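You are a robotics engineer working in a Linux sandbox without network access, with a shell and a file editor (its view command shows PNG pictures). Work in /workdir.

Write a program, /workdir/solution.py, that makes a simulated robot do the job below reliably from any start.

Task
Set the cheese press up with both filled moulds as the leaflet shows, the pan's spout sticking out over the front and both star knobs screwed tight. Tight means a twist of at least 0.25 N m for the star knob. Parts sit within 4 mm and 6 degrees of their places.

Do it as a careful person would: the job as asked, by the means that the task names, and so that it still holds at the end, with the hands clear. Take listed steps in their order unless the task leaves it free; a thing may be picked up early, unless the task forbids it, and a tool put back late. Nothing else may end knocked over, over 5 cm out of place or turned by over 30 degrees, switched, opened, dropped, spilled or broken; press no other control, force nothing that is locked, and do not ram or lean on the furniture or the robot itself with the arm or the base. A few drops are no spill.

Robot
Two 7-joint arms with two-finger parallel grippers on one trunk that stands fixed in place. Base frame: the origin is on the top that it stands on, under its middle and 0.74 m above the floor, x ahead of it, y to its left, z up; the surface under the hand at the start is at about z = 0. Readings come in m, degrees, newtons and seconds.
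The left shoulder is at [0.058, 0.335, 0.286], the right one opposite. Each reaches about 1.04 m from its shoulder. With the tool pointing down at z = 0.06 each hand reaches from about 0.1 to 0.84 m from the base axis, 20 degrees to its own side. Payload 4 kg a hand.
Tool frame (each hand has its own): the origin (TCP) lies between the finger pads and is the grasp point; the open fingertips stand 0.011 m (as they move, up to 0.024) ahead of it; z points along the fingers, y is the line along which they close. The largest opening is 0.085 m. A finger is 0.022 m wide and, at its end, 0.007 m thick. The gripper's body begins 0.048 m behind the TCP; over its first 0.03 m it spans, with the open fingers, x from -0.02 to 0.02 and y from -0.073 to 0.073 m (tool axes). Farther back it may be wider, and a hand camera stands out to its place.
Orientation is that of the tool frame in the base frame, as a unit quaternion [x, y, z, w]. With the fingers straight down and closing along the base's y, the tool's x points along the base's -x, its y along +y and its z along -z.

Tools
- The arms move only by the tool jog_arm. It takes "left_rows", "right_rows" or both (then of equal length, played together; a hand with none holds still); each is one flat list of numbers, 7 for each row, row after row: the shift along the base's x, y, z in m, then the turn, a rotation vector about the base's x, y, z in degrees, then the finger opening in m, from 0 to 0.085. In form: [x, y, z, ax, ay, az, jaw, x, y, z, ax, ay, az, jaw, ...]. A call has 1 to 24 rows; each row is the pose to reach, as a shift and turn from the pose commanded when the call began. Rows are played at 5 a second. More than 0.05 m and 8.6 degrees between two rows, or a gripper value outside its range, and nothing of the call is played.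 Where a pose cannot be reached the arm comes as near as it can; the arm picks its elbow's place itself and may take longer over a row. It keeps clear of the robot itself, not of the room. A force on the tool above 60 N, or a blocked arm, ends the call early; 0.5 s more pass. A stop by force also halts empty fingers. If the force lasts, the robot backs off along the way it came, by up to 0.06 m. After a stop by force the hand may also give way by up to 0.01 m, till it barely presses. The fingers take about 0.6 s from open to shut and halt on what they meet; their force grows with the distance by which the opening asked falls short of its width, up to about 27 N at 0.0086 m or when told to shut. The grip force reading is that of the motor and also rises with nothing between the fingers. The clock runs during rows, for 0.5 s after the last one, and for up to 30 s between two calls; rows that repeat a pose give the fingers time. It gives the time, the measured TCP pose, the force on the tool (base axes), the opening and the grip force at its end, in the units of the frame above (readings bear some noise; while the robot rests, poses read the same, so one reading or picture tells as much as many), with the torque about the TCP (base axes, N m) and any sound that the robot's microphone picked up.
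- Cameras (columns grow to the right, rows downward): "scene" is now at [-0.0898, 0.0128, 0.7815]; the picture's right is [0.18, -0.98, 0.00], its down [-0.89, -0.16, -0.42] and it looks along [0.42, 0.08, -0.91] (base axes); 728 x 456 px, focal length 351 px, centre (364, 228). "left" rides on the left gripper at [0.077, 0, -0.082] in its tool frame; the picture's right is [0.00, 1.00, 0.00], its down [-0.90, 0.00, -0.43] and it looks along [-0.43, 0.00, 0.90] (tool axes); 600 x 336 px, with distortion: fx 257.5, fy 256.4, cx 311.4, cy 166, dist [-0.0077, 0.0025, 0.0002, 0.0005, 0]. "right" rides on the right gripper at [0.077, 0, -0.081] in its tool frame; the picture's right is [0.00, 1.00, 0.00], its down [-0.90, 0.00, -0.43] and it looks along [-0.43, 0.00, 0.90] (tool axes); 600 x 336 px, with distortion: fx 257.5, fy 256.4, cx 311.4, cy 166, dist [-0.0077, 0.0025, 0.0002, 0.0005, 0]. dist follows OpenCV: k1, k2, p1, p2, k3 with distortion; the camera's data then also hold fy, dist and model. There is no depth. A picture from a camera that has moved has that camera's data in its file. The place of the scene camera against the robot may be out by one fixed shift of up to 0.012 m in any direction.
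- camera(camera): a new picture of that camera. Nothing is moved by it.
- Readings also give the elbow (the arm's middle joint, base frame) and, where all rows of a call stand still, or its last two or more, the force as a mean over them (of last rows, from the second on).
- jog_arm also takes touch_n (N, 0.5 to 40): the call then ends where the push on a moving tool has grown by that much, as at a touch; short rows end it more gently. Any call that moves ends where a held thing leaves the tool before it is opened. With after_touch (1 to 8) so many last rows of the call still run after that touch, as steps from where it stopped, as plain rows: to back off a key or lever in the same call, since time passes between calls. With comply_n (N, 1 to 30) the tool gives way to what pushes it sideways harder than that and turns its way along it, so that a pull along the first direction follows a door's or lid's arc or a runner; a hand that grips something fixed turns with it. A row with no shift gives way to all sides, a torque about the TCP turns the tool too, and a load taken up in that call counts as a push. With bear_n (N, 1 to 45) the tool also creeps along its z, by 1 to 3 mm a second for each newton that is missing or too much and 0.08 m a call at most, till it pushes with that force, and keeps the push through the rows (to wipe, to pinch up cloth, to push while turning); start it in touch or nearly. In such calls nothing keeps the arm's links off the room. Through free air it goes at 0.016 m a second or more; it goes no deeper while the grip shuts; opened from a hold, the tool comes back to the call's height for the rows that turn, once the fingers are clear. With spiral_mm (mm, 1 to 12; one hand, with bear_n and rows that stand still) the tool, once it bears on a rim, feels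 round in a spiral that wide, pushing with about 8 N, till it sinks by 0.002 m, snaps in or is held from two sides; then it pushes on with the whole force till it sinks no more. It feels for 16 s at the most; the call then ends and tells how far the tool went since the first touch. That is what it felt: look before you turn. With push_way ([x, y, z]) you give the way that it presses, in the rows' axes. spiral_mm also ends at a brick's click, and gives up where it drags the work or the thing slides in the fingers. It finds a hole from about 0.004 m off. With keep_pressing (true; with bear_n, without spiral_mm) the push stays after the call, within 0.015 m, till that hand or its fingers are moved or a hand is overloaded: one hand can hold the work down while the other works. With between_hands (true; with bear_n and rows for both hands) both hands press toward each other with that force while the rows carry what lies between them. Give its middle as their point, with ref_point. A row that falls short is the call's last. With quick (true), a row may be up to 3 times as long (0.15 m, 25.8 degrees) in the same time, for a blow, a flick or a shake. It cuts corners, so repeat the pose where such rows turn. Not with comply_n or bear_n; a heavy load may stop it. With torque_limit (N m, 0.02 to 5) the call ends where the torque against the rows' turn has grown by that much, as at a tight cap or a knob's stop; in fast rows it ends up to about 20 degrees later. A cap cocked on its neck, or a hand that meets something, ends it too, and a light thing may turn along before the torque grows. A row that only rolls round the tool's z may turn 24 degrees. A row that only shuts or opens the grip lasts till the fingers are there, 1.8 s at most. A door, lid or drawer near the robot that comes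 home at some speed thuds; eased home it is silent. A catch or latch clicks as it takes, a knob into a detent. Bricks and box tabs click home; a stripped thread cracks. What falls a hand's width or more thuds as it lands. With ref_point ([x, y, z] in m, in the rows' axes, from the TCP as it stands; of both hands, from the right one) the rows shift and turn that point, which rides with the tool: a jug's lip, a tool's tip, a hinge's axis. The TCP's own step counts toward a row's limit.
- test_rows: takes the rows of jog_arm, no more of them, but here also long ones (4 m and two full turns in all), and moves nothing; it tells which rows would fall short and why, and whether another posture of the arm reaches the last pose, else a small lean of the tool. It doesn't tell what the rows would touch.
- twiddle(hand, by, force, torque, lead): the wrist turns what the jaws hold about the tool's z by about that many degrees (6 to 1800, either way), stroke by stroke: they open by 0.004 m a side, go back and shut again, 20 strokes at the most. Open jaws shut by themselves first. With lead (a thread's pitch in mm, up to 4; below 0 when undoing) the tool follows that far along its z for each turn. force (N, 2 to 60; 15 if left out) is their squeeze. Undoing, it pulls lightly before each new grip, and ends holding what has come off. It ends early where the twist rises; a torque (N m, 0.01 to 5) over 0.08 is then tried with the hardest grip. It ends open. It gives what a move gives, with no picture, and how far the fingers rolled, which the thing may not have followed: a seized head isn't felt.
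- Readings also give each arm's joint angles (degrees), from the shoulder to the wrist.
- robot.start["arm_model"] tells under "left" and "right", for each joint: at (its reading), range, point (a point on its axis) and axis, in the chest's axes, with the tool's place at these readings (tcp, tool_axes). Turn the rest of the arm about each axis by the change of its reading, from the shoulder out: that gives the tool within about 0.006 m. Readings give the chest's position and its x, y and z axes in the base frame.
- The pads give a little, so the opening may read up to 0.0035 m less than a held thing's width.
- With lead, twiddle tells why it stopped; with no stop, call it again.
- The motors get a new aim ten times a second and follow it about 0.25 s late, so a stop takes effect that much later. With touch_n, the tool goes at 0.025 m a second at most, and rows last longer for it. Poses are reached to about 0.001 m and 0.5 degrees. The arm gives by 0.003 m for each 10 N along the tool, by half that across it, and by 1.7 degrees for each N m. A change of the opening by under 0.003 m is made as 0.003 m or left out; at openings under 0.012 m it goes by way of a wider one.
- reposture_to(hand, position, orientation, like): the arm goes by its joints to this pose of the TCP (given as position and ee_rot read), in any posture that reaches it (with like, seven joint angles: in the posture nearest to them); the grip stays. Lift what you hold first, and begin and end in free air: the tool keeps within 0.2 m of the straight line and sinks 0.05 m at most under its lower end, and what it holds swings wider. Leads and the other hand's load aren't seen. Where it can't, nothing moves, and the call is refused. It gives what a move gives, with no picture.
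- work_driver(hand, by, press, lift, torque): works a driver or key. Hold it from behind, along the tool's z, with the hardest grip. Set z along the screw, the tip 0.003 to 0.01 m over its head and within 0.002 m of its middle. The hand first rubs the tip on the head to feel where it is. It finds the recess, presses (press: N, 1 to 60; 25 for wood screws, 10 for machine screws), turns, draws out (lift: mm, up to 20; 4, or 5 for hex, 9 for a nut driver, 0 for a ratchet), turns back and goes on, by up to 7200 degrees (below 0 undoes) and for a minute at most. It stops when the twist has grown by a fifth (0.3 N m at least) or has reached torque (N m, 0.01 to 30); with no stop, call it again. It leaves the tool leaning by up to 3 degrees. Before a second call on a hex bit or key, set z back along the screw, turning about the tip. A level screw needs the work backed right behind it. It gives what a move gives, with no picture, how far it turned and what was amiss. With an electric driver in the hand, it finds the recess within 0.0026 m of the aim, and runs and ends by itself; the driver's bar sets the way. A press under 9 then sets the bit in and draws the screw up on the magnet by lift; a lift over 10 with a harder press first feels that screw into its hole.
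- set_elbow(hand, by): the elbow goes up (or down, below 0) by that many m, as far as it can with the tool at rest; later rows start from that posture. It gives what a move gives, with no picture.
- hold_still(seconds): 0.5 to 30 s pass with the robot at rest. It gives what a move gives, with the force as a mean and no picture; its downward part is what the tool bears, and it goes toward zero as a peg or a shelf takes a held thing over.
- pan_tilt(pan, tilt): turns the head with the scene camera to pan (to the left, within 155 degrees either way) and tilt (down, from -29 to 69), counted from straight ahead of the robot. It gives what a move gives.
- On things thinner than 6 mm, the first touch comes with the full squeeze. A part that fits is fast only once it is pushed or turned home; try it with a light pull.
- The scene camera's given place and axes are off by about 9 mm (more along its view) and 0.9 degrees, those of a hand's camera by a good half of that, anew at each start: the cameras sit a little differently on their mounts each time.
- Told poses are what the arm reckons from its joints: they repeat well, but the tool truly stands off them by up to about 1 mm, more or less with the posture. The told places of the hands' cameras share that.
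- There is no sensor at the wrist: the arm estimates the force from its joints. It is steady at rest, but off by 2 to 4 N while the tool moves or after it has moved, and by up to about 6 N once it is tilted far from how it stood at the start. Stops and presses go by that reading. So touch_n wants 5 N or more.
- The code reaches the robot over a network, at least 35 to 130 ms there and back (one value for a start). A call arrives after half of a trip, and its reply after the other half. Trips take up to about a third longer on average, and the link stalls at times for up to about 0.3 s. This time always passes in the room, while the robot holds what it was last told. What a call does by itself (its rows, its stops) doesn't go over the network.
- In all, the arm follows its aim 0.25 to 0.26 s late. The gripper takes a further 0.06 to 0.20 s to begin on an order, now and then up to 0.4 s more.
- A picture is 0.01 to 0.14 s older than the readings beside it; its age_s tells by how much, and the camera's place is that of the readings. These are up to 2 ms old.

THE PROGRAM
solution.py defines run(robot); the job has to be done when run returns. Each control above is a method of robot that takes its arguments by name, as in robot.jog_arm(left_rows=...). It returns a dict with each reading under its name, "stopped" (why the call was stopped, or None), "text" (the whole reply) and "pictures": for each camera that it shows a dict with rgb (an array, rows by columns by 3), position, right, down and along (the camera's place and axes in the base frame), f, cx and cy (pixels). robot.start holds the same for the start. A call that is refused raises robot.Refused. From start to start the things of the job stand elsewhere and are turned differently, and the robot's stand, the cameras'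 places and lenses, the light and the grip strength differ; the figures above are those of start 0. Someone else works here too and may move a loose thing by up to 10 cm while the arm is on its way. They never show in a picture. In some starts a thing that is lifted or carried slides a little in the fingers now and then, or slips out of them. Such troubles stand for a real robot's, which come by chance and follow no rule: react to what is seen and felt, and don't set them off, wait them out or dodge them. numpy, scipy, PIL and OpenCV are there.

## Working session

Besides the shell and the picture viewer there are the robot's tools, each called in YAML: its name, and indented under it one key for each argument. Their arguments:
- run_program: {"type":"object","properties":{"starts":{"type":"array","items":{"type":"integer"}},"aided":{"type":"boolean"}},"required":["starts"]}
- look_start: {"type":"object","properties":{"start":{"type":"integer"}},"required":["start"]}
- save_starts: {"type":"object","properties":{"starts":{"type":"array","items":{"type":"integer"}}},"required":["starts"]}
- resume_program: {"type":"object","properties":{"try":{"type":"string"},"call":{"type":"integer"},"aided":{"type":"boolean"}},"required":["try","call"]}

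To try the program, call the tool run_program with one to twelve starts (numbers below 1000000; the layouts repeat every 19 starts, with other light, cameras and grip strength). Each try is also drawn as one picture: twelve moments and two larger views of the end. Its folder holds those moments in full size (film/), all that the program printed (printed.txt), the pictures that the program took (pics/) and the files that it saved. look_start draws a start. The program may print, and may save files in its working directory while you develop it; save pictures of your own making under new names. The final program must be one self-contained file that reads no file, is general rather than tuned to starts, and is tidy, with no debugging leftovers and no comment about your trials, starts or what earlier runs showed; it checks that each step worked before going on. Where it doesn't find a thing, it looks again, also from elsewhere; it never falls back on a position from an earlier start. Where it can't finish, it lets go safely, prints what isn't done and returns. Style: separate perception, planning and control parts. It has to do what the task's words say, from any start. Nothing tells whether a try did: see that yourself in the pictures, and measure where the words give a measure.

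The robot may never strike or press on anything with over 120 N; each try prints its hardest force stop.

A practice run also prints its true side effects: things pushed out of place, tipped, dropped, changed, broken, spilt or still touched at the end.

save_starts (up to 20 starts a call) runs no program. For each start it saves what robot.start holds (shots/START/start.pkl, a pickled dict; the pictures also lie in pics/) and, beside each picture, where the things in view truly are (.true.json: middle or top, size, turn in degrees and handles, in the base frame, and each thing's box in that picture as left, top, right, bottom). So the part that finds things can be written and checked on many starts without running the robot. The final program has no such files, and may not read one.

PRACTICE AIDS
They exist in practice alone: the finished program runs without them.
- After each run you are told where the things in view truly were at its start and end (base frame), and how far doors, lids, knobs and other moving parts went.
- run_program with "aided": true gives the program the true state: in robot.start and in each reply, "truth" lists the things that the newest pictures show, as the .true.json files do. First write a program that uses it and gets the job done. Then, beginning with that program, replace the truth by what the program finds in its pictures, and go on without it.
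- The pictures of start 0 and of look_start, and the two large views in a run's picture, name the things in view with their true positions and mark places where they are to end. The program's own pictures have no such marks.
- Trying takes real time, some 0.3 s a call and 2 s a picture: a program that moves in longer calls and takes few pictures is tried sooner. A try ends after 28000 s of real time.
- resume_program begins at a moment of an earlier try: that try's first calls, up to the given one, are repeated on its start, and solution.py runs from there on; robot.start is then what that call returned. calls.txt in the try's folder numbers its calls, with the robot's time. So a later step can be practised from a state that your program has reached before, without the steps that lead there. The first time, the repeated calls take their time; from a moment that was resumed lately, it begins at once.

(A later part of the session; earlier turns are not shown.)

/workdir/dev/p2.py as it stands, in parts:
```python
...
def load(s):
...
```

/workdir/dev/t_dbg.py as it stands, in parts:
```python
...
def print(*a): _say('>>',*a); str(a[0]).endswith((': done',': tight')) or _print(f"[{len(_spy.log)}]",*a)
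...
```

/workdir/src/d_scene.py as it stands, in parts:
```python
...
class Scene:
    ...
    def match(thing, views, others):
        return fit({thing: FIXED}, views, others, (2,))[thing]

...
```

```bash
cd /workdir/dev; cat > j6.py <<'E'
import pickle,sys,glob,re,numpy as np
for f in sorted(sum([glob.glob(f'../runs/{p}*/log.pkl') for p in sys.argv[1:]],[])):
    L=pickle.load(open(f,'rb')); tr=open(f.replace('log.pkl','trace.txt')).read().split('\n')
    kind=None
    for l in tr:
        m=re.match(r'\[(\d+)\] plan (.*?) \(.* (left|right) lean',l)
        if m: kind,h=m.group(2),m.group(3)
        m=re.match(r'\[(\d+)\]  take ([\d.]+)',l)
        if m:
            i=int(m.group(1)); w=[float(m.group(2))]; 
            for j in range(i,len(L)):
                n,k,r=L[j]
                if not isinstance(r,dict) or h+'_gripper_width' not in r: continue
                if h+'_rows' in k and n=='jog_arm' and k[h+'_rows'][6]>0: break
                w.append(r[h+'_gripper_width']*1000)
            w=np.array(w)
            if w.max()-w[0]>0.7 or (w[0]-w.min()>0.9 and w.min()>0.3):
                held=[x for x in tr if re.match(r'\[(\d+)\]  held',x) and i<=int(re.match(r'\[(\d+)\]',x).group(1))<=j]
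                print(f.split('/')[2],i,kind,np.round(w[:8],1),[x[7:60] for x in held][:1])
E
python j6.py 026 027 028
```

```text
026_start105 101 whey pan [ 3.2 11.9 11.9 11.9 11.9 11.9 11.9 11.9] ["held False (310.8,-152.5,51.8) y-88.4 t0.7 ['0.05/43'"]
027_start117 142 whey pan [2.9 3.2 3.2 3.2 3.2 3.2 3.2 3.2] ["held True (317.4,248.9,38.9) y-89.4 t5.0 ['0.78/47', "]
028_start126 151 whey pan [ 2.8  2.8 13.3 13.3 13.3 13.3 13.3 13.6] ["held False (339.2,180.8,54.6) y-92.2 t4.1 ['0.03/46',"]
028_start126 276 whey pan [2.8 8.  6.6 6.6 6.3 6.3 6.3 6.3] ["held False (320.0,194.4,57.8) y-90.9 t1.0 ['0.04/45',"]
028_start128 575 draining grid [ 9.9  9.9  9.9  9.9  9.9  9.9 10.4 10.7] ["held True (316.7,234.5,67.9) y90.1 t0.1 ['0.71/104', "]
028_start128 668 draining grid [9.9 9.9 9.9 9.9 9.9 9.9 9.9 9.9] ["held True (316.0,235.1,69.1) y90.2 t0.6 ['0.71/104', "]
028_start128 763 draining grid [9.9 9.9 9.9 9.9 9.9 9.9 9.9 9.9] ["held True (315.2,235.1,68.1) y90.2 t0.2 ['0.74/103', "]
028_start130 133 whey pan [2.9 4.8 3.2 0. ] []
028_start131 393 whey pan [ 2.9  2.9 14.1 14.4 14.4 14.4 14.4 14.4] ["held True (327.4,95.2,42.7) y-89.1 t38.4 ['0.26/36', "]
```

```bash
cd /workdir/runs; grep -n "" 026_start105/trace.txt | sed -n 14,42p | cut -c1-230; echo; grep -n "" 028_start126/trace.txt | sed -n 14,50p | cut -c1-230
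```

```text
14:[81] plan whey pan (174.1,75.6,0.0) y-97.3 t0.0 left lean 0 to (315.0,-150.4,30.0) y-90.0 t0.0 open 24 cost 0.29 t 107.3
15:[89]  confirm whey pan True (173.8,73.4,0.0) y-97.3 t0.0 ['0.91/99'] 
16:[94]  confirm whey pan True (173.8,73.3,0.0) y-97.3 t0.0 ['0.44/71'] 
17:[100]  lower left -0.5 [-0.   0.1] [ 0.9 -0.4 -0.5]
18:[101]  take 3.2 [ 32.4  37.5 -34.2 130.7  51.8  26.  -12.3]
19:[107]  held False (310.8,-152.5,51.8) y-88.4 t0.7 ['0.05/43', '0.06/142']  slack [ 0.3 -0.   0. ]
20:[115]  held False (310.8,-152.5,51.8) y-88.4 t0.7 ['0.05/43', '0.06/142', '0.06/119']  slack [ 0.3 -0.   0. ]
21:[115] >> whey pan: it does not sit in the fingers as it should
22:[117]   * jog_arm ['stopped in row 11 (left hand): the held thing left the tool; the commanded pose is now the measured one'] [426.  -48.  201.4] [0.0, 2.2, 0.2]
23:[137]  find whey pan (306.6,-119.5,34.0) y-48.1 t0.0
24:[137] plan whey pan (306.6,-119.5,34.0) y-48.1 t0.0 left lean 0 to (315.0,-150.4,30.0) y-90.0 t0.0 open 24 cost 0.29 t 229.2
25:[146]  confirm whey pan True (304.4,-116.7,34.0) y-47.9 t0.0 ['0.73/100'] 
26:[151]  confirm whey pan True (304.1,-116.4,34.0) y-47.9 t0.0 ['0.75/73'] 
27:[157]  lower left 0.2 [-0.5  0. ] [-1.1  1.4  0.8]
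28:[158]  take 2.8 [ 31.6  49.2 -40.2  93.   38.2  52.4 -38.2]
29:[164]  held True (315.0,-153.6,53.3) y-90.2 t0.6 ['0.78/26', '0.94/142']  slack [ 0.4 -0.   0. ]
30:[172]  held True (314.7,-153.7,53.1) y-89.6 t0.2 ['0.77/26', '0.91/142', '0.82/120']  slack [ 0.4 -0.   0. ]
31:[176]  lower left -0.0 [-0.2  0.3] [ 1.2 -1.1 -1.1]
32:[187]  confirm whey pan True (316.2,-149.8,30.0) y-90.3 t0.0 ['0.88/93', '0.87/76', '0.93/117'] 
33:[187] >> whey pan: done
34:[187] plan draining grid (377.7,178.0,0.0) y106.7 t0.0 right lean 0 to (315.6,-150.1,34.0) y89.8 t0.0 open 26 cost 0.07 t 301.1
35:[198]  confirm draining grid True (378.2,177.5,0.0) y106.7 t0.0 ['0.96/150'] 
36:[203]  confirm draining grid True (378.1,177.4,0.0) y106.7 t0.0 ['0.88/113'] 
37:[209]  lower left -0.8 [-0.2 -0.2] [-1.  -1.  -0.4]
38:[210]  take 10.1 [ 44.8  58.1 -27.6  70.4  28.   57.9 -59.1]
39:[217]  held True (314.1,-150.5,68.9) y89.8 t0.2 ['0.85/92', '0.93/106']  slack [0.  0.7 1. ]
40:[221]  lower left 0.1 [ 0.3 -0.4] [-1.7  0.8  0.4]
41:[232]  confirm draining grid True (317.1,-151.2,34.0) y89.8 t0.0 ['0.78/62', '0.84/125', '0.87/50'] 
42:[232] >> draining grid: done

14:[82] plan whey pan (312.4,489.5,0.0) y-78.3 t0.0 left lean 0 to (315.5,195.2,30.0) y-90.0 t0.0 open 24 cost 0.35 t 106.6
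15:[90]  confirm whey pan True (312.1,487.2,0.0) y-78.3 t0.0 ['0.92/101'] 
16:[95]  confirm whey pan True (312.1,487.3,0.0) y-78.3 t0.0 ['0.88/73'] 
17:[97] >> whey pan: it has been pushed along
18:[115]  find whey pan None
19:[131]  find whey pan (312.4,488.7,0.0) y-78.3 t0.0
20:[131] plan whey pan (312.4,488.7,0.0) y-78.3 t0.0 left lean 0 to (315.5,195.2,30.0) y-90.0 t0.0 open 24 cost 0.35 t 205.7
21:[139]  confirm whey pan True (312.5,487.1,0.0) y-78.3 t0.0 ['0.92/101'] 
22:[144]  confirm whey pan True (312.2,487.3,0.0) y-78.3 t0.0 ['0.90/74'] 
23:[146]  find peg board (488.2,87.1,0.0) y90.6 t0.0
24:[146]  find cheese mould (383.1,-32.4,0.0) y0.0 t0.0
25:[146]  find cheese mould (156.6,-118.9,0.0) y0.0 t0.0
26:[146]  find follower (346.9,-285.6,0.0) y0.0 t0.0
27:[146]  find follower (514.3,-187.3,0.0) y0.0 t0.0
28:[146]  find star knob (502.0,-55.4,0.0) y73.5 t0.0
29:[146]  find star knob None
30:[150]  lower left -0.3 [-0.2  0.3] [ 0.5 -0.5  1.5]
31:[151]  take 2.8 [-19.8  34.4  12.5 124.9 -18.4  22.5 125.5]
32:[158]  held False (339.2,180.8,54.6) y-92.2 t4.1 ['0.03/46', '0.18/140']  slack [0. 0. 0.]
33:[165]  held False (339.2,180.8,54.6) y-92.2 t4.1 ['0.03/46', '0.18/140', '0.04/76']  slack [0. 0. 0.]
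34:[165] >> whey pan: it does not sit in the fingers as it should
35:[166]   * jog_arm ['stopped in row 4 (left hand): the force on the tool changed by as much as was asked; the commanded pose now li'] [396.7 177.7  82.1] [7.5, -2.7, -2.6]
36:[166]  lower left 51.2 [ 26.7 -17.5] [ 7.5 -2.7 -2.6]
37:[185]  find whey pan None
38:[201]  find whey pan (352.8,195.5,34.0) y-109.7 t0.0
39:[201] plan whey pan (352.8,195.5,34.0) y-109.7 t0.0 right lean 0 to (315.5,195.2,30.0) y-90.0 t0.0 open 24 cost 0.09 t 337.6
40:[210]  confirm whey pan True (352.1,195.9,34.0) y-109.9 t0.0 ['0.82/105'] 
41:[215]  confirm whey pan True (352.2,196.0,34.0) y-109.8 t0.0 ['0.64/73'] 
42:[217] >> whey pan: it has been pushed along
43:[237]  find whey pan None
44:[253]  find whey pan (352.6,195.3,34.0) y-109.7 t0.0
45:[253] plan whey pan (352.6,195.3,34.0) y-109.7 t0.0 right lean 0 to (315.5,195.2,30.0) y-90.0 t0.0 open 24 cost 0.09 t 429.7
46:[264]  confirm whey pan True (352.1,195.7,34.0) y-109.9 t0.0 ['0.80/105'] 
47:[269]  confirm whey pan True (352.1,195.7,34.0) y-109.8 t0.0 ['0.65/74'] 
48:[271]  find peg board (490.7,38.5,0.0) y89.9 t0.0
49:[271]  find star knob None
50:[275]  lower left -0.3 [-0.6  0.3] [0.1 0.9 0.2]
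```

```bash
cd /workdir; cat src/d_scene.py; sed -n 1,200p src/b_models.py
```

```text
# ---- What is known of the table ------------------------------------------------------

STOCK = {PEG_BOARD: 1, BEAM: 1, PAN: 1, GRID: 1, MOULD: 2, FOLLOWER: 2, KNOB: 2, WASHER: 2}

# Heights on which a part may lie flat: table, peg board, press, pan, grid, curd, follower, beam.
LEVELS = np.array([0, 8, 30, 34, 40, 78, 90, 141.0])

# Tilts at which a part may come to rest after a fall.
TOPPLED_TILTS = {WASHER: (55, 85), KNOB: (55, 172), FOLLOWER: (129,), BEAM: (90,)}


def around(point, radius):
    return tuple((max(low, at - radius), min(high, at + radius)) for at, (low, high) in zip(point, WORK_AREA))


def nearest_views(views, point, count=7):
    showing = [view for view in views if view.project(point)[1]
               and not hidden(point[None], view.pose[:3, 3], view.robot_solids)[0]]
    return sorted(showing, key=lambda view: length(view.pose[:3, 3] - point) / view.focal[0])[:count]


def upright_guesses(kind, pose):
    """First guesses, each with its freedom, for a thing whose pattern was seen at a pose."""
    if kind is MOULD:
        return [(nudged(pose, (*shift, 0)), LEVEL) for shift in [(0, 0), *ring(20, 4)]]
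    if kind is KNOB:
        return [(raised(pose, 4) @ frame(yaw=spin), FREE) for spin in (0, 24, 48)]
    if kind is WASHER:
        leaning = [(nudged(pose, 6 * UP, (*tilt, 0)), FREE) for tilt in ring(25, 4)]
        return [(pose, LEVEL), (raised(pose, 8), FREE), *leaning]
    return [(pose, LEVEL)]


def toppled_guesses(kind, pose):
    """First guesses for a part that has fallen over; a knob then rests on two of its lobes."""
    for tilt, turn in itertools.product(TOPPLED_TILTS.get(kind, ()), [0] if kind is BEAM else range(0, 360, 30)):
        lying = frame(yaw=yaw_of(pose) + turn) @ frame(yaw=-126 * (kind is KNOB), tilt=(tilt, 0, 0))
        lying = frame(pose[:3, 3]) @ lying @ frame(-UP * kind.height / 2)
        yield raised(lying, pose[2, 3] - Thing(kind, lying).skin(8)[:, 2].min()), FREE


def landed(kind, pose, relief):
    """The pose in which a part comes to rest if it sinks from a level pose on to what stands under it."""
    sole = Thing(kind, np.eye(4)).skin(8)
    sole = carry(pose, sole[sole[:, 2] < 0.1])
    plane = np.column_stack([np.ones(len(sole)), sole[:, :2] - pose[:2, 3]])
    slopes = (-0.7, 0.7)
    z, *slope = optimize.linprog([1, 0, 0], -plane, -relief.under(sole), bounds=[(0, None), slopes, slopes]).x
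    return frame((*pose[:2, 3], z), yaw_of(pose), tilt_from(UP, np.array([-slope[0], -slope[1], 1])))


def scattered_guesses(kind, pose, relief):
    """First guesses all round the pose from which a part fell, for when its colour does not give it away."""
    if kind.size < 100:
        step = kind.size * 0.6
        moves = [frame((*shift, 0)) for shift in lattice(*[np.arange(-3, 4) * step] * 2).reshape(-1, 2)]
    else:
        moves = [frame((0, shift, 0), turn) for shift in range(-80, 81, 20) for turn in range(-24, 25, 8)]
    level = frame(pose[:3, 3], yaw_of(pose))
    return [(landed(kind, level @ move, relief), FREE) for move in sorted(moves, key=lambda move: length(move[:3, 3]))]


def face_spout(pan, views):
    """Turns a pan's pose by half a turn if the spout shows on its other side."""
    spout = lattice([-5, 0, 5], [-64, -71, -78], [6]).reshape(-1, 3)
    poses = [pan.pose, pan.pose @ frame(yaw=180)]
    pan.pose = max(poses, key=lambda pose: sum(view.colour_share("white glare", carry(pose, spout)) for view in views))


class Scene:
    """The things on the table, as last seen, and the spots where a closer look did not bear a find out."""

    def __init__(self):
        self.press = None
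        self.things = []
        self.disappointments = []

    def of_kind(self, kind):
        return [thing for thing in self.things if thing.kind is kind]

    @property
    def screens(self):
        """The things whose colours would mislead a search."""
        return self.of_kind(LEAFLET) + self.of_kind(BRUSH)

    def without(self, *things):
        return [thing for thing in self.things if thing not in things]

    def forget(self, thing):
        self.things = self.without(thing)

    def room(self):
        """The wall, which stands right behind the leaflet and the other things."""
        depths = [leaflet.at[0] + 105 for leaflet in self.of_kind(LEAFLET)]
        depths += [thing.skin(40)[:, 0].max() + 14 for thing in self.without(*self.screens)]
        return [box((max(depths), 1000), (-1000, 1000), (0, 1500))] if self.of_kind(LEAFLET) else []

    def get_bearings(self, views):
        """Finds the leaflet and the press roughly; tells whether the press shows."""
        leaflets = [Thing(LEAFLET, pose) for pose in suspects(LEAFLET.pattern, views, count=1)]
        self.things, self.press = leaflets or self.of_kind(LEAFLET), None
        poses = suspects(PRESS.pattern, views, self.things, count=3)
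        if poses:
            press, match = best_fit(PRESS, poses, views[:1], self.things, reaches=COARSE)
            if match.share > 0.35:
                # The press is the same from both sides; its y axis shall point away from the robot.
                self.press = Thing(PRESS, frame(press.at, wrapped(2 * (yaw_of(press.pose) + 90)) / 2 - 90))
                self.things.append(self.press)
        return self.press is not None

    def calibrate(self, views):
        """Finds the press and the errors of the cameras' mounts together; tells whether that worked.

        The first view is the head's, which has placed the press roughly and may be out by some centimetres.
        """
        rough, head = self.press.pose, views[0]
        distant = [view for view in views if length(view.pose[:3, 3] - self.press.at) > 325]

        def start_from(shift):
            for view in views:
                view.camera.mount, view.slack = np.zeros(6), np.zeros(6)
            head.camera.mount[:3] = shift @ head.told[:3, :3]
            self.press.pose = nudged(rough, shift)

        def share_from(shift):
            start_from(shift)
            fit({self.press: LEVEL}, distant, self.things, COARSE, mounts=True)
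            return fit({self.press: LEVEL}, views, self.things, mounts=True, postures=True)[self.press].share

        shifts = sorted(lattice(range(-40, 41, 20), range(-45, 46, 15), [0]).reshape(-1, 3), key=length)
        shares = []
        for shift in shifts:
            shares.append(share_from(shift))
            if shares[-1] > 0.86:
                return True
        if share_from(shifts[np.argmax(shares)]) > 0.78:
            return True
        start_from(np.zeros(3))
        return False

    def take_stock(self, views):
        """Finds all things round the press."""
        rough = self.of_kind(LEAFLET)
        self.things = [self.press] + [Thing(BRUSH, pose) for pose in suspects(BRUSH.pattern, views, count=1, least=0.4)]
        if not self.find(LEAFLET, views):
            self.things += rough
        for kind, count in STOCK.items():
            while len(self.of_kind(kind)) < count and self.find(kind, views):
                pass

    def refine(self, views):
        """Fits the cameras' mounts and all things that stand level together."""
        level = {thing: LEVEL for thing in self.things if thing not in self.screens and tilt_of(thing.pose) < 1}
        fit(level, views, self.things, FINE[2:], mounts=True, postures=True)

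    def relief(self):
        return Relief([solid for thing in self.things for solid in thing.solids])

    def suspects(self, kind, views, area, base=0, any_colour=False):
        """Poses where a kind's pattern shows, and where no known thing stands."""
        pattern = replace(kind.pattern, colours=" ".join(COLOURS)) if any_colour else kind.pattern
        relief, twins = self.relief(), self.of_kind(kind)
        poses = [pose for pose in suspects(pattern, views, self.screens, area, base, 40)
                 if base - kind.size < relief.under(pose[:3, 3], 16) and relief.under(pose[:3, 3]) < base + 12
                 and not any(apart(pose, twin.pose) < kind.size and abs(twin.at[2] - base) < 30 for twin in twins)]
        return poses[: 12 if kind is WASHER else 4]

    def find(self, kind, views, area=WORK_AREA):
        """Looks for one more thing of a kind that stands on the table, and adds it; None if there is none."""
        guesses = [guess for pose in self.suspects(kind, views, area) for guess in upright_guesses(kind, pose)]
        return self.add_best(kind, guesses, views, 0.45 if kind is LEAFLET else 0.5)

    def find_any_way(self, kind, views, area, least, fell_from=None):
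        """Like `find`, for a part that may lie on other things or on its side."""
        relief = self.relief()

        def guesses():
            for base, any_colour in ((0, False), (32, False), (60, False), (95, False), (141, False), (0, True)):
                poses = self.suspects(kind, views, area, base, any_colour)
                for pose in poses[: 3 if base else None]:
                    yield from upright_guesses(kind, pose)
                    yield landed(kind, pose, relief), FREE
                for pose in poses[: 1 if base else 3]:
                    yield from toppled_guesses(kind, pose)
            if fell_from is not None:
                yield from scattered_guesses(kind, fell_from, relief)

        return self.add_best(kind, guesses(), views, least)

    def add_best(self, kind, guesses, views, least):
        """Fits from first guesses, and adds the most credible thing if its merit is over `least`."""
        best = None
        for pose, freedom in guesses:
            near = nearest_views(views, carry(pose, UP * kind.height / 2))
            thing = Thing(kind, pose)
            if not near or fit({thing: freedom}, near[:4], (), COARSE[:4])[thing].share < 0.15:
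                continue
            if kind is PAN:
                face_spout(thing, near)
            match = fit({thing: freedom}, near, self.things, FINE)[thing]
            merit = match.found / (match.expected + 10) - self.doubt(thing, near)
            if merit > least and self.is_possible(thing):
                best, least = (thing, near), merit
            if least > 0.76:
                break
        if best:
            self.things.append(best[0])
            self.lay_flat(*best)
        return best and best[0]

    def doubt(self, thing, views):
        """What speaks against a find: its tilt, a wrong colour, and earlier disappointments at that spot."""
        pattern, solids = thing.kind.pattern, [solid for other in self.things for solid in other.solids]
        points = carry(thing.pose, pattern.inside)
        if thing.kind is WASHER:
            shown = [points[~hidden(points, view.pose[:3, 3], view.robot_solids + solids)] for view in views]
            brassy = sum(len(part) > 3 and view.colour_share("brass", part) > 0.45 for view, part in zip(views, shown))
            discolouring = (0.5, 0.15, 0.0)[min(brassy, 2)]
        else:
            discolouring = 0.2 * all(view.colour_share(pattern.colours, points) < 0.3 for view in views)
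        return min(tilt_of(thing.pose), 16) / 200 + discolouring + 0.12 * self.disappointments_at(thing)

    def disappointments_at(self, thing):
        return sum(length(thing.at - spot) < 12 for spot in self.disappointments)

    def is_possible(self, thing):
        """A thing must be outside the other things, and a part must rest on something."""
        skin = thing.skin(8)
        if skin[:, 2].min() < -6 or any(thing.overlaps(other) for other in self.things):
            return False
        ground = [TABLE, *ROBOT_STAND, *(solid for other in self.things for solid in other.solids)]
        return thing.kind is LEAFLET or (within(skin - 10 * UP, ground) & ~within(skin + 6 * UP, ground)).any()

    def lay_flat(self, thing, views):
        """A thing that seems to lie about flat on a known height is taken to lie exactly so."""
        level = LEVELS[np.abs(LEVELS - thing.at[2]).argmin()]
        rise = thing.kind.size * np.sin(np.radians(tilt_of(thing.pose)))
        if abs(level - thing.at[2]) < 3.9 and rise < 3.2 + thing.kind.size / 100 and tilt_of(thing.pose) < 90:
            middle = carry(thing.pose, UP * thing.kind.height * 0.7)
            thing.pose = frame((*middle[:2], level), yaw_of(thing.pose))
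            fit({thing: LEVEL}, views, self.things, FINE[1:])

    def confirm(self, thing, views, earlier=()):
        """Fits a thing near where it was, also to earlier views; False if the new views show that it is not there."""
        others, freedom = self.without(thing), LEVEL if tilt_of(thing.pose) < 0.1 else FREE / 6
        if self.match(thing, views, others).expected < 8:
            return True
        seen, _ = best_fit(thing.kind, [thing.pose], [*earlier, *views], others, freedom, COARSE[1:])
        there = self.match(seen, views, others).share > 0.38
        if there:
            thing.pose = seen.pose
        else:
            self.disappointments.append(thing.at)
        return there

    def has_shifted(self, thing, views):
        """Whether a long thing has been pushed so that many of its edges still fit. A spot is doubted only once."""
        if thing.kind.size < 100 or self.disappointments_at(thing):
            return False
        guesses = [thing.pose @ frame((shift, 0, 0)) for shift in range(-105, 106, 15) if shift]
        _, here = best_fit(thing.kind, [thing.pose], views, self.without(thing))
        seen, there = best_fit(thing.kind, guesses, views, self.without(thing), reaches=COARSE)
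        shifted = here.share < 0.62 or apart(seen.pose, thing.pose) > 6 and there.share > here.share + 0.03
        if shifted:
            self.disappointments.append(thing.at)
        return shifted

    @staticmethod
    def match(thing, views, others):
        return fit({thing: FIXED}, views, others, (2,))[thing]

    def review(self, views, things):
        """Follows those of the things that have been moved."""
        for thing in things:
            if thing.kind in STOCK and thing.kind is not WASHER:
                match = fit({thing: FIXED}, views, self.things, (3,))[thing]
                if match.expected > 25 and match.share < 0.3:
                    self.forget(thing)
                    found = self.find(thing.kind, views, around(thing.at, 130))
                    if found:
                        thing.pose = found.pose
                        self.forget(found)
                    self.things.append(thing)

    def anchor(self, view, fixed):
        """Corrects a view by things that are known; gives the move from the told to the corrected frame."""
        before = view.pose
        fit({thing: FIXED for thing in fixed}, [view], self.things, FINE[1:], postures=True)
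        return view.pose @ inverse(before)

    def fit_held(self, part, views, tool, grip):
        """Fits a part that was taken by a grip, and may have slid since; tells whether it was made out."""
        others, axes = self.without(part), tool[:3, :3]
        part.pose = tool @ grip
        seen, match = best_fit(part.kind, [part.pose], views, others, HELD_FAST, FINE, axes)
        slides = [((0, 0, 0), 0)]
        if match.share < 0.7:
            slides += [((x, 0, z), turn) for x in (-6, 0, 6) for z in (0, 6) for turn in (-8, 0, 8)]
        pinch = tool @ frame((0, 0, 15))
        guesses = [pinch @ frame(shift, tilt=(0, turn, 0)) @ inverse(pinch) @ part.pose for shift, turn in slides]
        slid, better = best_fit(part.kind, guesses, views, others, HELD_LOOSELY, COARSE, axes)
        tipping = length(tilt_from(slid.pose[:3, 2], seen.pose[:3, 2]))
        if better.share > match.share + 0.05 + tipping / (3 * part.kind.size):
            seen, match = slid, better
        if match.share > 0.4:
            part.pose = seen.pose
        return match.share > 0.4
# ======================================================================================
# Models of the things and of the robot
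# ======================================================================================

# Mixes of red, green and blue in which a material is lighter than what borders on it.
WARM = np.array([1.0, 0.0, -1.0])
GREENISH = np.array([-1.2, 1.8, -0.6])
REDDISH = np.array([0.7, -0.7, 0.0])
PALE = np.array([0.0, 0.15, 0.45])
INKY = np.array([-1.0, -0.2, 0.8])
# For edges that may be lighter on either side.
ANY_TINT = np.zeros(3)

# Colours as ranges of log(red / green), log(green / blue) and log(brightness), with the table as zero.
COLOURS = {
    "wood": ((0.15, 0.60), (0.27, 1.50), (-1.0, 9.0)),
    "bleached": ((0.03, 0.30), (0.15, 0.60), (0.45, 9.0)),
    "brass": ((0.00, 0.50), (0.53, 2.50), (-1.0, 9.0)),
    "curd": ((-0.03, 0.17), (0.17, 0.55), (0.0, 9.0)),
    "white": ((-0.08, 0.12), (-0.08, 0.16), (0.4, 9.0)),
    "green": ((-2.00, -0.22), (0.12, 1.50), (-2.0, 9.0)),
    "glare": ((-0.30, 0.14), (-0.30, 0.60), (0.55, 9.0)),
    "yellow": ((0.05, 0.30), (0.70, 1.40), (-0.5, 9.0)),
    "red": ((0.68, 3.00), (-0.30, 0.50), (-1.3, 9.0)),
}


# Creases and the shaded edges at a thing's foot are less sharp than the outline of its top.
CREASE_WEIGHT, FOOT_WEIGHT = 0.3, 0.45


@dataclass
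class Wall:
    """An upright wall of a thing, as points along its outline; its upper and lower edges show in pictures.

    The colour of its top may reach down the wall by `lip`.
    """

    outline: np.ndarray
    outward: np.ndarray
    z: tuple
    tint: np.ndarray
    foot: bool = True
    radius: float = 0.0
    weight: float = 1.0
    lip: float = 0.0

    def edges(self, eye):
        """Points on the edges that show to the eye, the directions along and across them, and their weights."""
        outward = at_height(self.outward, 0)
        along = np.cross(UP, outward)
        side_shows = ((eye[:2] - self.outline) * self.outward).sum(1) > 0
        found = []
        for z, sign in [(self.z[1], 1), (self.z[0], -1)][: 1 + self.foot]:
            points = at_height(self.outline, z)
            if (eye[2] - z) * sign > 0:
                points[side_shows, 2] -= sign * self.lip
                found.append((points, along, outward, np.where(side_shows, CREASE_WEIGHT, 1.0)))
            else:
                ones = np.ones(side_shows.sum())
                found.append((points[side_shows], along[side_shows], np.outer(ones, UP * sign), ones * FOOT_WEIGHT))
        if 0 < 1.5 * self.radius < length(eye[:2]):
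            for sign in (1, -1):
                side = frame(yaw=bearing(eye) + sign * np.degrees(np.arccos(self.radius / length(eye[:2]))))[:3, 0]
                points = stroke(*(side * self.radius + UP * z for z in self.z), 4)
                ones = np.ones(len(points))
                found.append((points, np.outer(ones, UP), np.outer(ones, side), ones))
        points, along, across, weights = (np.concatenate(column) for column in zip(*found))
        return points, along, across, weights * self.weight


def straight_wall(path, z, tint, foot=True, spacing=6):
    """A wall along a path that has the material on its left."""
    outline, outward = [], []
    for start, end in itertools.pairwise(path):
        points = stroke(start, end, spacing)
        outline.append(points)
        outward.append(np.tile(unit(np.array([end[1] - start[1], start[0] - end[0]], float)), (len(points), 1)))
    return Wall(np.vstack(outline), np.vstack(outward), z, tint, foot)


def round_wall(radius, z, tint, foot=True, weight=1.0):
    count = int(np.clip(2.4 * radius, 32, 64))
    return Wall(ring(radius, count), ring(1, count), z, tint, foot, radius, weight)


def hole_wall(radius, z, tint, centre=(0, 0)):
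    count = int(np.clip(2.4 * radius, 16, 64))
    return Wall(ring(radius, count, centre), -ring(1, count), z, tint, foot=False)


def star_wall(z, tint):
    outline = ring(STAR[0] + STAR[1] * np.cos(5 * np.linspace(0, 2 * np.pi, 60, endpoint=False)), 60)
    along = unit(np.roll(outline, -1, axis=0) - np.roll(outline, 1, axis=0))
    return Wall(outline, along @ [[0, -1], [1, 0]], z, tint)


@dataclass
class Pattern:
    """How a thing shows from above: points that have one of its colours, and points round it that have not."""

    colours: str
    inside: np.ndarray
    outside: np.ndarray
    cell: float
    yaws: tuple = (0,)


@dataclass(eq=False)
class Kind:
    """A kind of thing in its own frame, which has its origin under the middle and x along the long side.

    `size` is its reach from the middle, `spins` are the turns at which it fits its place.
    """

    name: str
    solids: list
    walls: list
    pattern: Pattern
    size: float
    height: float
    spins: tuple = (0,)
    round: bool = False


def slab_pattern(colour, half_x, half_y, z, cell, yaws):
    inset = 1.6 * cell
    inside = np.vstack([border(half_x - inset, half_y - inset, 5 * cell), stroke((-half_x, 0), (half_x, 0), 50)])
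    outside = border(half_x + 2 * cell, half_y + 2 * cell, 4 * cell)
    return Pattern(colour, at_height(inside, z), at_height(outside, z), cell, tuple(yaws))


POST_X, POST_TOP, MOULD_X = 140.0, 156.0, 56.0
STAR = (21.3, 2.4)
SIDES = (1, -1)
ANY_SPIN = tuple(range(0, 360, 15))

PRESS = Kind(
    "press",
    [box((-170, 170), (-68, 68), (0, 30))]
    + [cylinder(9, (30, 119), (s * POST_X, 0)) for s in SIDES]
    + [cylinder(5, (119, POST_TOP), (s * POST_X, 0)) for s in SIDES]
    + [box((s * 118.5, s * 124.5), (-40, 40), (30, 36)) for s in SIDES]
    + [box((s * 51, s * 101), (t * 58.5, t * 64.5), (30, 36)) for s in SIDES for t in SIDES],
    [straight_wall(corners(170.1, 68.1), (1.2, 28.6), WARM)],
    slab_pattern("wood", 170, 68, 30, 8, range(0, 180, 4)),
    size=183,
    height=POST_TOP,
)

PAN_LINING = [(-12, -53), *corners(113, 53)[3::-1], (12, -53)]
PAN = Kind(
    "whey pan",
    [box((-116, 116), (-56, 56), (0, 4)), box((-116, 116), (53, 56), (0, 22)), box((-14, 14), (-84, -56), (0, 4))]
    + [box((s * 113, s * 116), (-56, 56), (0, 22)) for s in SIDES]
    + [box((s * 12, s * 116), (-56, -53), (0, 22)) for s in SIDES]
    + [box((s * 12, s * 14), (-84, -56), (0, 11)) for s in SIDES],
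    [replace(straight_wall(PAN_LINING, (4, 22), INKY, False, 3), lip=1.3)]
    + [straight_wall([(s * 12, -70 + s * 13), (s * 12, -70 - s * 13)], (4, 11), INKY, False, 3) for s in SIDES],
    slab_pattern("white", 112, 52, 12, 6, range(0, 180, 5)),
    size=129,
    height=22,
)

GRID = Kind(
    "draining grid",
    [box((-111.5, 111.5), (-51.5, 51.5), (0, 6)), box((-5, 5), (-30, 30), (6, 30))],
    [straight_wall(corners(111.5, 51.5), (2.5, 6), GREENISH, spacing=4)],
    slab_pattern("green", 111.5, 51.5, 6, 5, range(0, 180, 4)),
    size=123,
    height=30,
    spins=(0, 180),
)

MOULD = Kind(
    "cheese mould",
    [cylinder(42, (0, 62), bore=39), cylinder(39, (0, 38))],
    [round_wall(42.2, (1.5, 62), PALE), hole_wall(39, (38, 62), PALE)],
    Pattern("curd", at_height(np.vstack([ring(8, 4), ring(26, 12)]), 46), at_height(ring(56, 16), 46), 4),
    size=42,
    height=62,
    spins=ANY_SPIN,
    round=True,
)

FOLLOWER = Kind(
    "follower",
    [cylinder(37.5, (0, 12)), cylinder(15, (12, 40))],
    [round_wall(37.5, (2, 11.6), WARM), round_wall(14.7, (12, 39.6), ANY_TINT, foot=False, weight=0.3)],
    Pattern("wood bleached", at_height(np.vstack([ring(10, 4), ring(30, 16)]), 12), at_height(ring(46, 20), 12), 4),
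    size=37.5,
    height=40,
    spins=ANY_SPIN,
    round=True,
)

BEAM = Kind(
    "beam",
    [box((-165, 165), (-20, 20), (0, 22))],
    [straight_wall(corners(165, 20), (0.6, 21.9), WARM, spacing=4)]
```

```bash
cd /workdir/runs; grep -l "undo" */printed.txt; grep -h -B1 -A1 "undo" */printed.txt | cut -c1-220; ls | head -90 | tr '\n' ' '
```

```text
016_start10/printed.txt
016_start4/printed.txt
knob z [ 314.3 -290.2  146.5] err[-0.7  1.8  0.5] tilt 0.0/0
w 46.4 m0 0.05 undo 0.28 -0.41 -0.35 -0.11 0.03 0.03 -0.48 -0.44 0.05 -0.31 0.02 0.01 -0.06 -0.07 -0.03 -0.11
redo -0.01 0.06 0.14 0.16 -0.22 -0.10 0.23 0.26 0.04 0.02 0.39
knob z [314.3  -9.6 145.7] err[-0.7  2.4 -0.3] tilt 0.0/0
w 46.4 m0 0.11 undo 0.28 -0.07 -0.36 -0.36 -0.37 -0.33 -0.04 -0.28 -0.41 -0.22 0.12 0.07 -0.10 -0.02 -0.06 -0.01
redo -0.05 0.05 0.04 0.38 0.25 0.28 0.69 0.41 0.22 0.48 0.31
--
knob z [ 315.2 -189.8  146.3] err[1.2 2.2 0.3] tilt 0.0/0
w 46.1 m0 0.01 undo 0.14 0.43 0.16 -0.05 -0.21 -0.01 -0.41 -0.19 -0.49 -0.42 -0.04 -0.32 0.25 0.06 -0.02 -0.04
redo 0.20 0.38 0.58 0.10 0.75 0.32 0.32 0.33 0.66 0.16 0.60
knob z [315.   90.  145.9] err[-2.  -1.  -0.1] tilt 0.0/0
w 46.1 m0 0.12 undo 0.41 -0.14 -0.14 0.06 -0.40 -0.57 -0.56 -0.27 -0.12 -0.21 -0.07 0.21 0.01 0.03 0.02 0.01
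redo 0.18 0.33 0.41 -0.11 0.59 0.71 0.64 0.69 0.64 0.61 0.57
002_start0 003_start0 004_start0 005_start0 006_start0 007_start0 008_start0 009_start0 010_start0 011_start2 011_start3 012_start1 012_start10 012_start12 012_start2 012_start3 012_start4 012_start8 012_start9 013_start0 014_start0 015_start0 015_start1 015_start2 015_start3 016_start10 016_start2 016_start4 017_start23 017_start24 017_start25 017_start26 017_start27 017_start28 017_start29 017_start31 018_start30 018_start32 018_start33 018_start34 018_start35 018_start36 018_start37 018_start46 019_start32 020_start30 021_start32 022_start30 023_start46 024_start36 025_start37 026_start100 026_start101 026_start102 026_start103 026_start104 026_start105 026_start106 026_start107 026_start108 026_start109 027_start110 027_start111 027_start112 027_start113 027_start114 027_start115 027_start116 027_start117 027_start118 027_start119 027_start120 027_start121 028_start122 028_start123 028_start124 028_start125 028_start126 028_start127 028_start128 028_start129 028_start130 028_start131 028_start132 028_start133 
```

```bash
cd /workdir/dev; python - <<'E'
import pickle,glob,numpy as np
for f in sorted(glob.glob('../runs/02[678]*/log.pkl')):
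    L=pickle.load(open(f,'rb')); out=[]; last=None
    for i,(n,k,r) in enumerate(L):
        if n=='twiddle' and isinstance(r,dict) and (r['stopped'] or k['by']<=40):
            out.append(f"{k['hand'][0]}{r['fingers rolled']:.0f}{'s' if r['stopped'] else '-'}{'*' if k['torque']<0.4 else ''}")
        if isinstance(r,dict) and 'left_grip_force' in r: last=r
    g=max(max(r['left_grip_force'],r['right_grip_force']) for n,k,r in L if isinstance(r,dict) and 'left_grip_force' in r)
    print(f.split('/')[2],f'{g:.0f}',' '.join(out))
L=pickle.load(open('../runs/028_start125/log.pkl','rb'))
for i in (617,620,624,628,632): print(L[i][0],L[i][1]); print(L[i][2]['text'])
E
```

```text
026_start100 41 r618s r1s l603s l1s
026_start101 34 l603s l1s l571s l1s
026_start102 27 r610s r0s l610s l1s
026_start103 32 r582s r1s r590s r1s
026_start104 38 l50s l603s l1s l651s l0s
026_start105 36 r582s r0s r640s r0s
026_start106 38 r609s r0s l600s l1s
026_start107 32 l603s l1s l618s l1s
026_start108 29 r618s r1s l603s l1s
026_start109 29 l603s l1s l577s l1s
027_start110 36 r585s r6s l610s l1s
027_start111 40 l603s l1s l618s l0s
027_start112 27 r610s r0s l610s l1s
027_start113 44 r591s r0s l600s l1s
027_start114 29 r600s r30- r1s r1s l618s l1s
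027_start115 39 r600s r30- r1s r1s l602s l1s
027_start116 44 r610s r0s l610s l1s
027_start117 41 l60s l474s l0s l571s l1s
027_start118 32 r594s r30- r1s r0s l603s l1s
027_start119 40 r594s r0s l616s l1s
027_start120 38 l603s l1s l619s l1s
027_start121 32 r585s r1s l610s l1s
028_start122 32 r581s r0s r613s r18s r1s* r1s*
028_start123 21 l602s l1s l627s l0s l1s* l0s*
028_start124 21 r581s r1s r590s r0s r1s* r0s*
028_start125 26 r610s r30- r30s r30- r1s r1s l611s l1s r1s* l20s*
028_start126 34 
028_start127 30 r618s r1s l609s l1s r1s* l7s*
028_start128 40 
028_start129 31 r609s r1s l611s l1s r2s* l1s*
028_start130 22 l603s l1s l618s l1s l1s* l1s*
028_start131 35 
028_start132 28 r10s r0s l610s l1s r1s* l1s*
028_start133 33 r600s r1s l610s l1s r0s* l1s*
twiddle {'hand': 'right', 'by': 720, 'lead': 1.5, 'torque': 0.46, 'force': 25}
time_s: 1040.1
left_position: [0.29, 0.6101, 0.2997]
left_ee_rot: [0.907, 0.422, -0.001, 0.001]
left_ft_force: [0.5, -0.9, -1.8]
left_mean force: [0.57, -0.86, -1.84]
left_moment: [-0.16, 0.05, -0.25]
left_gripper_width: 0.0689
left_grip_force: 0.0
left_joint angles: [-52.3, 8.7, -1.6, 98.5, 0.2, 73.0, 0.7]
left_elbow: [0.094, 0.3829, 0.702]
right_position: [0.3151, -0.0895, 0.1798]
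right_ee_rot: [0.969, 0.247, -0.004, 0.003]
right_ft_force: [0.4, -0.4, 1.2]
right_mean force: [0.41, -0.3, 1.02]
right_moment: [0.0, 0.07, -0.14]
right_gripper_width: 0.0701
right_grip_force: 0.1
right_joint angles: [26.2, 17.0, -21.2, 113.9, 7.9, 51.0, -23.1]
right_elbow: [0.171, -0.282, 0.6889]
chest position: [-0.0001, -0.0001, 0.2859]
chest axes: [[1.0, 0.0, 0.0], [0.0, 1.0, 0.0], [0.0, 0.0, 1.0]]
head pan, tilt: [6.0, 65.6]
fingers rolled: 610.0
strokes: 6
stopped: the twist at the wrist rose to the torque asked for
twiddle {'hand': 'right', 'by': 30, 'lead': 1.5, 'torque': 0.46, 'force': 25}
time_s: 1047.2
left_position: [0.29, 0.6101, 0.2997]
left_ee_rot: [0.907, 0.422, -0.001, 0.001]
left_ft_force: [0.6, -0.9, -1.8]
left_mean force: [0.57, -0.85, -1.78]
left_moment: [-0.15, 0.06, -0.25]
left_gripper_width: 0.0689
left_grip_force: 0.1
left_joint angles: [-52.3, 8.7, -1.6, 98.5, 0.2, 73.0, 0.7]
left_elbow: [0.094, 0.3829, 0.702]
right_position: [0.315, -0.0913, 0.1775]
right_ee_rot: [1.0, -0.013, -0.001, 0.001]
right_ft_force: [-0.3, -0.6, 1.2]
right_mean force: [-0.37, -0.82, 1.13]
right_moment: [-0.05, 0.0, 0.02]
right_gripper_width: 0.0703
right_grip_force: 0.1
right_joint angles: [31.1, 16.2, -14.7, 114.9, 5.3, 49.7, -50.1]
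right_elbow: [0.1619, -0.2749, 0.69]
chest position: [-0.0001, -0.0001, 0.2859]
chest axes: [[1.0, 0.0, 0.0], [0.0, 1.0, 0.0], [0.0, 0.0, 1.0]]
head pan, tilt: [6.0, 65.6]
fingers rolled: 30.0
strokes: 1
twiddle {'hand': 'right', 'by': 720, 'lead': 1.5, 'torque': 0.46, 'force': 25}
time_s: 1064.3
left_position: [0.29, 0.6101, 0.2997]
left_ee_rot: [0.907, 0.422, -0.001, 0.001]
left_ft_force: [0.7, -0.9, -1.7]
left_mean force: [0.67, -0.85, -1.68]
left_moment: [-0.14, 0.06, -0.25]
left_gripper_width: 0.0689
left_grip_force: 0.0
left_joint angles: [-52.3, 8.7, -1.6, 98.5, 0.2, 73.0, 0.7]
left_elbow: [0.094, 0.3829, 0.702]
right_position: [0.3142, -0.0896, 0.1774]
right_ee_rot: [0.98, 0.201, -0.005, 0.003]
right_ft_force: [0.4, 0.5, 0.8]
right_mean force: [0.19, 0.72, 0.76]
right_moment: [-0.39, -0.08, -0.06]
right_gripper_width: 0.0684
right_grip_force: 0.0
right_joint angles: [27.6, 17.1, -19.4, 114.2, 7.2, 50.5, -27.7]
right_elbow: [0.17, -0.2788, 0.6888]
chest position: [-0.0001, -0.0001, 0.2859]
chest axes: [[1.0, 0.0, 0.0], [0.0, 1.0, 0.0], [0.0, 0.0, 1.0]]
head pan, tilt: [6.0, 65.6]
fingers rolled: 30.0
strokes: 2
stopped: the twist at the wrist rose to the torque asked for
twiddle {'hand': 'right', 'by': 30, 'lead': 1.5, 'torque': 0.46, 'force': 25}
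time_s: 1072.6
left_position: [0.29, 0.6101, 0.2997]
left_ee_rot: [0.907, 0.422, -0.001, 0.001]
left_ft_force: [0.6, -0.9, -1.7]
left_mean force: [0.65, -0.86, -1.74]
left_moment: [-0.14, 0.07, -0.27]
left_gripper_width: 0.0689
left_grip_force: 0.1
left_joint angles: [-52.3, 8.7, -1.6, 98.5, 0.2, 73.0, 0.7]
left_elbow: [0.094, 0.3829, 0.702]
right_position: [0.3157, -0.0921, 0.178]
right_ee_rot: [0.998, -0.057, 0.0, 0.002]
right_ft_force: [0.3, -0.5, 0.0]
right_mean force: [-0.14, -0.29, -0.17]
right_moment: [-0.12, -0.03, -0.07]
right_gripper_width: 0.0703
right_grip_force: 0.0
right_joint angles: [32.3, 16.0, -13.0, 114.9, 4.8, 49.7, -54.4]
right_elbow: [0.1601, -0.273, 0.6909]
chest position: [-0.0001, -0.0001, 0.2859]
chest axes: [[1.0, 0.0, 0.0], [0.0, 1.0, 0.0], [0.0, 0.0, 1.0]]
head pan, tilt: [6.0, 65.6]
fingers rolled: 30.0
strokes: 1
twiddle {'hand': 'right', 'by': 720, 'lead': 1.5, 'torque': 0.46, 'force': 25}
time_s: 1086.9
left_position: [0.29, 0.6101, 0.2997]
left_ee_rot: [0.907, 0.422, -0.001, 0.001]
left_ft_force: [0.7, -0.9, -1.7]
left_mean force: [0.69, -0.92, -1.7]
left_moment: [-0.13, 0.05, -0.27]
left_gripper_width: 0.0689
left_grip_force: 0.0
left_joint angles: [-52.3, 8.7, -1.6, 98.5, 0.2, 73.0, 0.7]
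left_elbow: [0.094, 0.3829, 0.702]
right_position: [0.3141, -0.091, 0.1774]
right_ee_rot: [0.998, -0.059, -0.005, 0.001]
right_ft_force: [-0.6, -0.5, 1.7]
right_mean force: [-0.76, -0.17, 1.7]
right_moment: [-0.09, -0.07, -0.16]
right_gripper_width: 0.0691
right_grip_force: 0.1
right_joint angles: [32.3, 16.3, -12.9, 114.6, 4.3, 50.2, -54.3]
right_elbow: [0.161, -0.272, 0.6901]
chest position: [-0.0001, -0.0001, 0.2859]
chest axes: [[1.0, 0.0, 0.0], [0.0, 1.0, 0.0], [0.0, 0.0, 1.0]]
head pan, tilt: [6.0, 65.6]
fingers rolled: 1.0
strokes: 2
stopped: the twist at the wrist rose to the torque asked for
```

```bash
cd /workdir/dev; python - <<'E'
import pickle,glob,numpy as np
L=pickle.load(open('../runs/016_start4/log.pkl','rb'))
for i,(n,k,r) in enumerate(L):
    if isinstance(r,dict) and r.get('truth') and n in('camera','twiddle') and i>150:
        t=r['truth']; t=t['things'] if isinstance(t,dict) else t
        print(i,n,k if n=='twiddle' else '',r.get('fingers rolled',''),[(x['centre'],x.get('turn'),x.get('size')) for x in t if 'knob' in x['name']])
print([x for x in t if 'knob' in x['name']])
E
```

```text
158 camera   [([0.508, -0.138, 0.022], None, [0.048, 0.046, 0.028]), ([0.484, -0.344, 0.014], None, [0.048, 0.046, 0.028])]
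160 camera   [([0.508, -0.138, 0.022], None, [0.048, 0.046, 0.028]), ([0.484, -0.344, 0.014], None, [0.048, 0.046, 0.028])]
167 camera   [([0.508, -0.138, 0.022], None, [0.048, 0.046, 0.028]), ([0.484, -0.344, 0.014], None, [0.048, 0.046, 0.028])]
172 camera   [([0.508, -0.138, 0.022], None, [0.048, 0.046, 0.028]), ([0.484, -0.344, 0.014], None, [0.048, 0.046, 0.028])]
174 camera   [([0.508, -0.138, 0.022], None, [0.048, 0.046, 0.028]), ([0.484, -0.344, 0.014], None, [0.048, 0.046, 0.028])]
184 camera   [([0.508, -0.138, 0.022], None, [0.048, 0.046, 0.028]), ([0.484, -0.344, 0.014], None, [0.048, 0.046, 0.028])]
189 camera   [([0.508, -0.138, 0.022], None, [0.048, 0.046, 0.028]), ([0.484, -0.344, 0.014], None, [0.048, 0.046, 0.028])]
191 camera   [([0.508, -0.138, 0.022], None, [0.048, 0.046, 0.028]), ([0.484, -0.344, 0.014], None, [0.048, 0.046, 0.028])]
198 camera   [([0.508, -0.138, 0.022], None, [0.048, 0.046, 0.028]), ([0.484, -0.344, 0.014], None, [0.048, 0.046, 0.028])]
203 camera   [([0.508, -0.138, 0.022], None, [0.048, 0.046, 0.028]), ([0.484, -0.344, 0.014], None, [0.048, 0.046, 0.028])]
205 camera   [([0.508, -0.138, 0.022], None, [0.048, 0.046, 0.028]), ([0.484, -0.344, 0.014], None, [0.048, 0.046, 0.028])]
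215 camera   [([0.508, -0.138, 0.022], None, [0.048, 0.046, 0.028]), ([0.484, -0.344, 0.014], None, [0.048, 0.046, 0.028])]
217 camera   [([0.508, -0.138, 0.022], None, [0.048, 0.046, 0.028])]
223 camera   [([0.508, -0.138, 0.022], None, [0.048, 0.046, 0.028])]
225 camera   [([0.508, -0.138, 0.022], None, [0.048, 0.046, 0.028])]
233 camera   [([0.508, -0.138, 0.022], None, [0.048, 0.046, 0.028]), ([0.484, -0.344, 0.014], None, [0.048, 0.046, 0.028])]
238 camera   [([0.508, -0.138, 0.022], None, [0.048, 0.046, 0.028])]
240 camera   [([0.508, -0.138, 0.022], None, [0.048, 0.046, 0.028]), ([0.484, -0.344, 0.014], None, [0.048, 0.046, 0.028])]
249 camera   [([0.314, -0.192, 0.186], None, [0.048, 0.046, 0.028]), ([0.484, -0.344, 0.014], None, [0.048, 0.046, 0.028])]
251 camera   [([0.314, -0.192, 0.186], None, [0.048, 0.046, 0.028]), ([0.484, -0.344, 0.014], None, [0.048, 0.046, 0.028])]
265 twiddle {'hand': 'right', 'by': 720, 'lead': 1.5, 'torque': 0.42, 'force': 25} 720.0 [([0.317, -0.189, 0.165], None, [0.048, 0.046, 0.028]), ([0.484, -0.344, 0.014], None, [0.048, 0.046, 0.028])]
270 twiddle {'hand': 'right', 'by': 720, 'lead': 1.5, 'torque': 0.42, 'force': 25} 720.0 [([0.317, -0.189, 0.162], None, [0.048, 0.046, 0.028]), ([0.484, -0.344, 0.014], None, [0.048, 0.046, 0.028])]
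275 twiddle {'hand': 'right', 'by': 720, 'lead': 1.5, 'torque': 0.42, 'force': 25} 468.0 [([0.315, -0.192, 0.16], None, [0.048, 0.046, 0.028]), ([0.484, -0.344, 0.014], None, [0.048, 0.046, 0.028])]
279 twiddle {'hand': 'right', 'by': 30, 'lead': 1.5, 'torque': 0.42, 'force': 25} 0.0 [([0.314, -0.192, 0.16], None, [0.048, 0.046, 0.028]), ([0.484, -0.344, 0.014], None, [0.048, 0.046, 0.028])]
282 camera   [([0.314, -0.192, 0.16], None, [0.048, 0.046, 0.028]), ([0.484, -0.344, 0.014], None, [0.048, 0.046, 0.028])]
284 camera   [([0.314, -0.192, 0.16], None, [0.048, 0.046, 0.028]), ([0.484, -0.344, 0.014], None, [0.048, 0.046, 0.028])]
352 camera   [([0.314, -0.192, 0.16], None, [0.048, 0.046, 0.028]), ([0.484, -0.344, 0.014], None, [0.048, 0.046, 0.028])]
357 camera   [([0.314, -0.192, 0.16], None, [0.048, 0.046, 0.028]), ([0.484, -0.344, 0.014], None, [0.048, 0.046, 0.028])]
359 camera   [([0.314, -0.192, 0.16], None, [0.048, 0.046, 0.028]), ([0.484, -0.344, 0.014], None, [0.048, 0.046, 0.028])]
369 camera   [([0.314, -0.192, 0.16], None, [0.048, 0.046, 0.028]), ([0.318, 0.089, 0.187], None, [0.048, 0.046, 0.028])]
371 camera   [([0.314, -0.192, 0.16], None, [0.048, 0.046, 0.028]), ([0.318, 0.089, 0.187], None, [0.048, 0.046, 0.028])]
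383 twiddle {'hand': 'right', 'by': 720, 'lead': 1.5, 'torque': 0.42, 'force': 25} 720.0 [([0.314, -0.192, 0.16], None, [0.048, 0.046, 0.028]), ([0.313, 0.091, 0.165], None, [0.048, 0.046, 0.028])]
388 twiddle {'hand': 'right', 'by': 720, 'lead': 1.5, 'torque': 0.42, 'force': 25} 720.0 [([0.314, -0.192, 0.16], None, [0.048, 0.046, 0.028]), ([0.313, 0.091, 0.162], None, [0.048, 0.046, 0.028])]
393 twiddle {'hand': 'right', 'by': 720, 'lead': 1.5, 'torque': 0.42, 'force': 25} 483.0 [([0.314, -0.192, 0.16], None, [0.048, 0.046, 0.028]), ([0.317, 0.091, 0.16], None, [0.048, 0.046, 0.028])]
398 twiddle {'hand': 'right', 'by': 30, 'lead': 1.5, 'torque': 0.42, 'force': 25} 1.0 [([0.314, -0.192, 0.16], None, [0.048, 0.046, 0.028]), ([0.317, 0.091, 0.16], None, [0.048, 0.046, 0.028])]
401 camera   [([0.314, -0.192, 0.16], None, [0.048, 0.046, 0.028]), ([0.317, 0.091, 0.16], None, [0.048, 0.046, 0.028])]
403 camera   [([0.314, -0.192, 0.16], None, [0.048, 0.046, 0.028]), ([0.317, 0.091, 0.16], None, [0.048, 0.046, 0.028])]
[{'name': 'star knob', 'centre': [0.314, -0.192, 0.16], 'size': [0.048, 0.046, 0.028], 'yaw': -18.0, 'tilt': 0, 'foot_top_z': [0.147, 0.174]}, {'name': 'star knob', 'centre': [0.317, 0.091, 0.16], 'size': [0.048, 0.046, 0.028], 'yaw': 115.0, 'tilt': 0, 'foot_top_z': [0.147, 0.174]}]
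```

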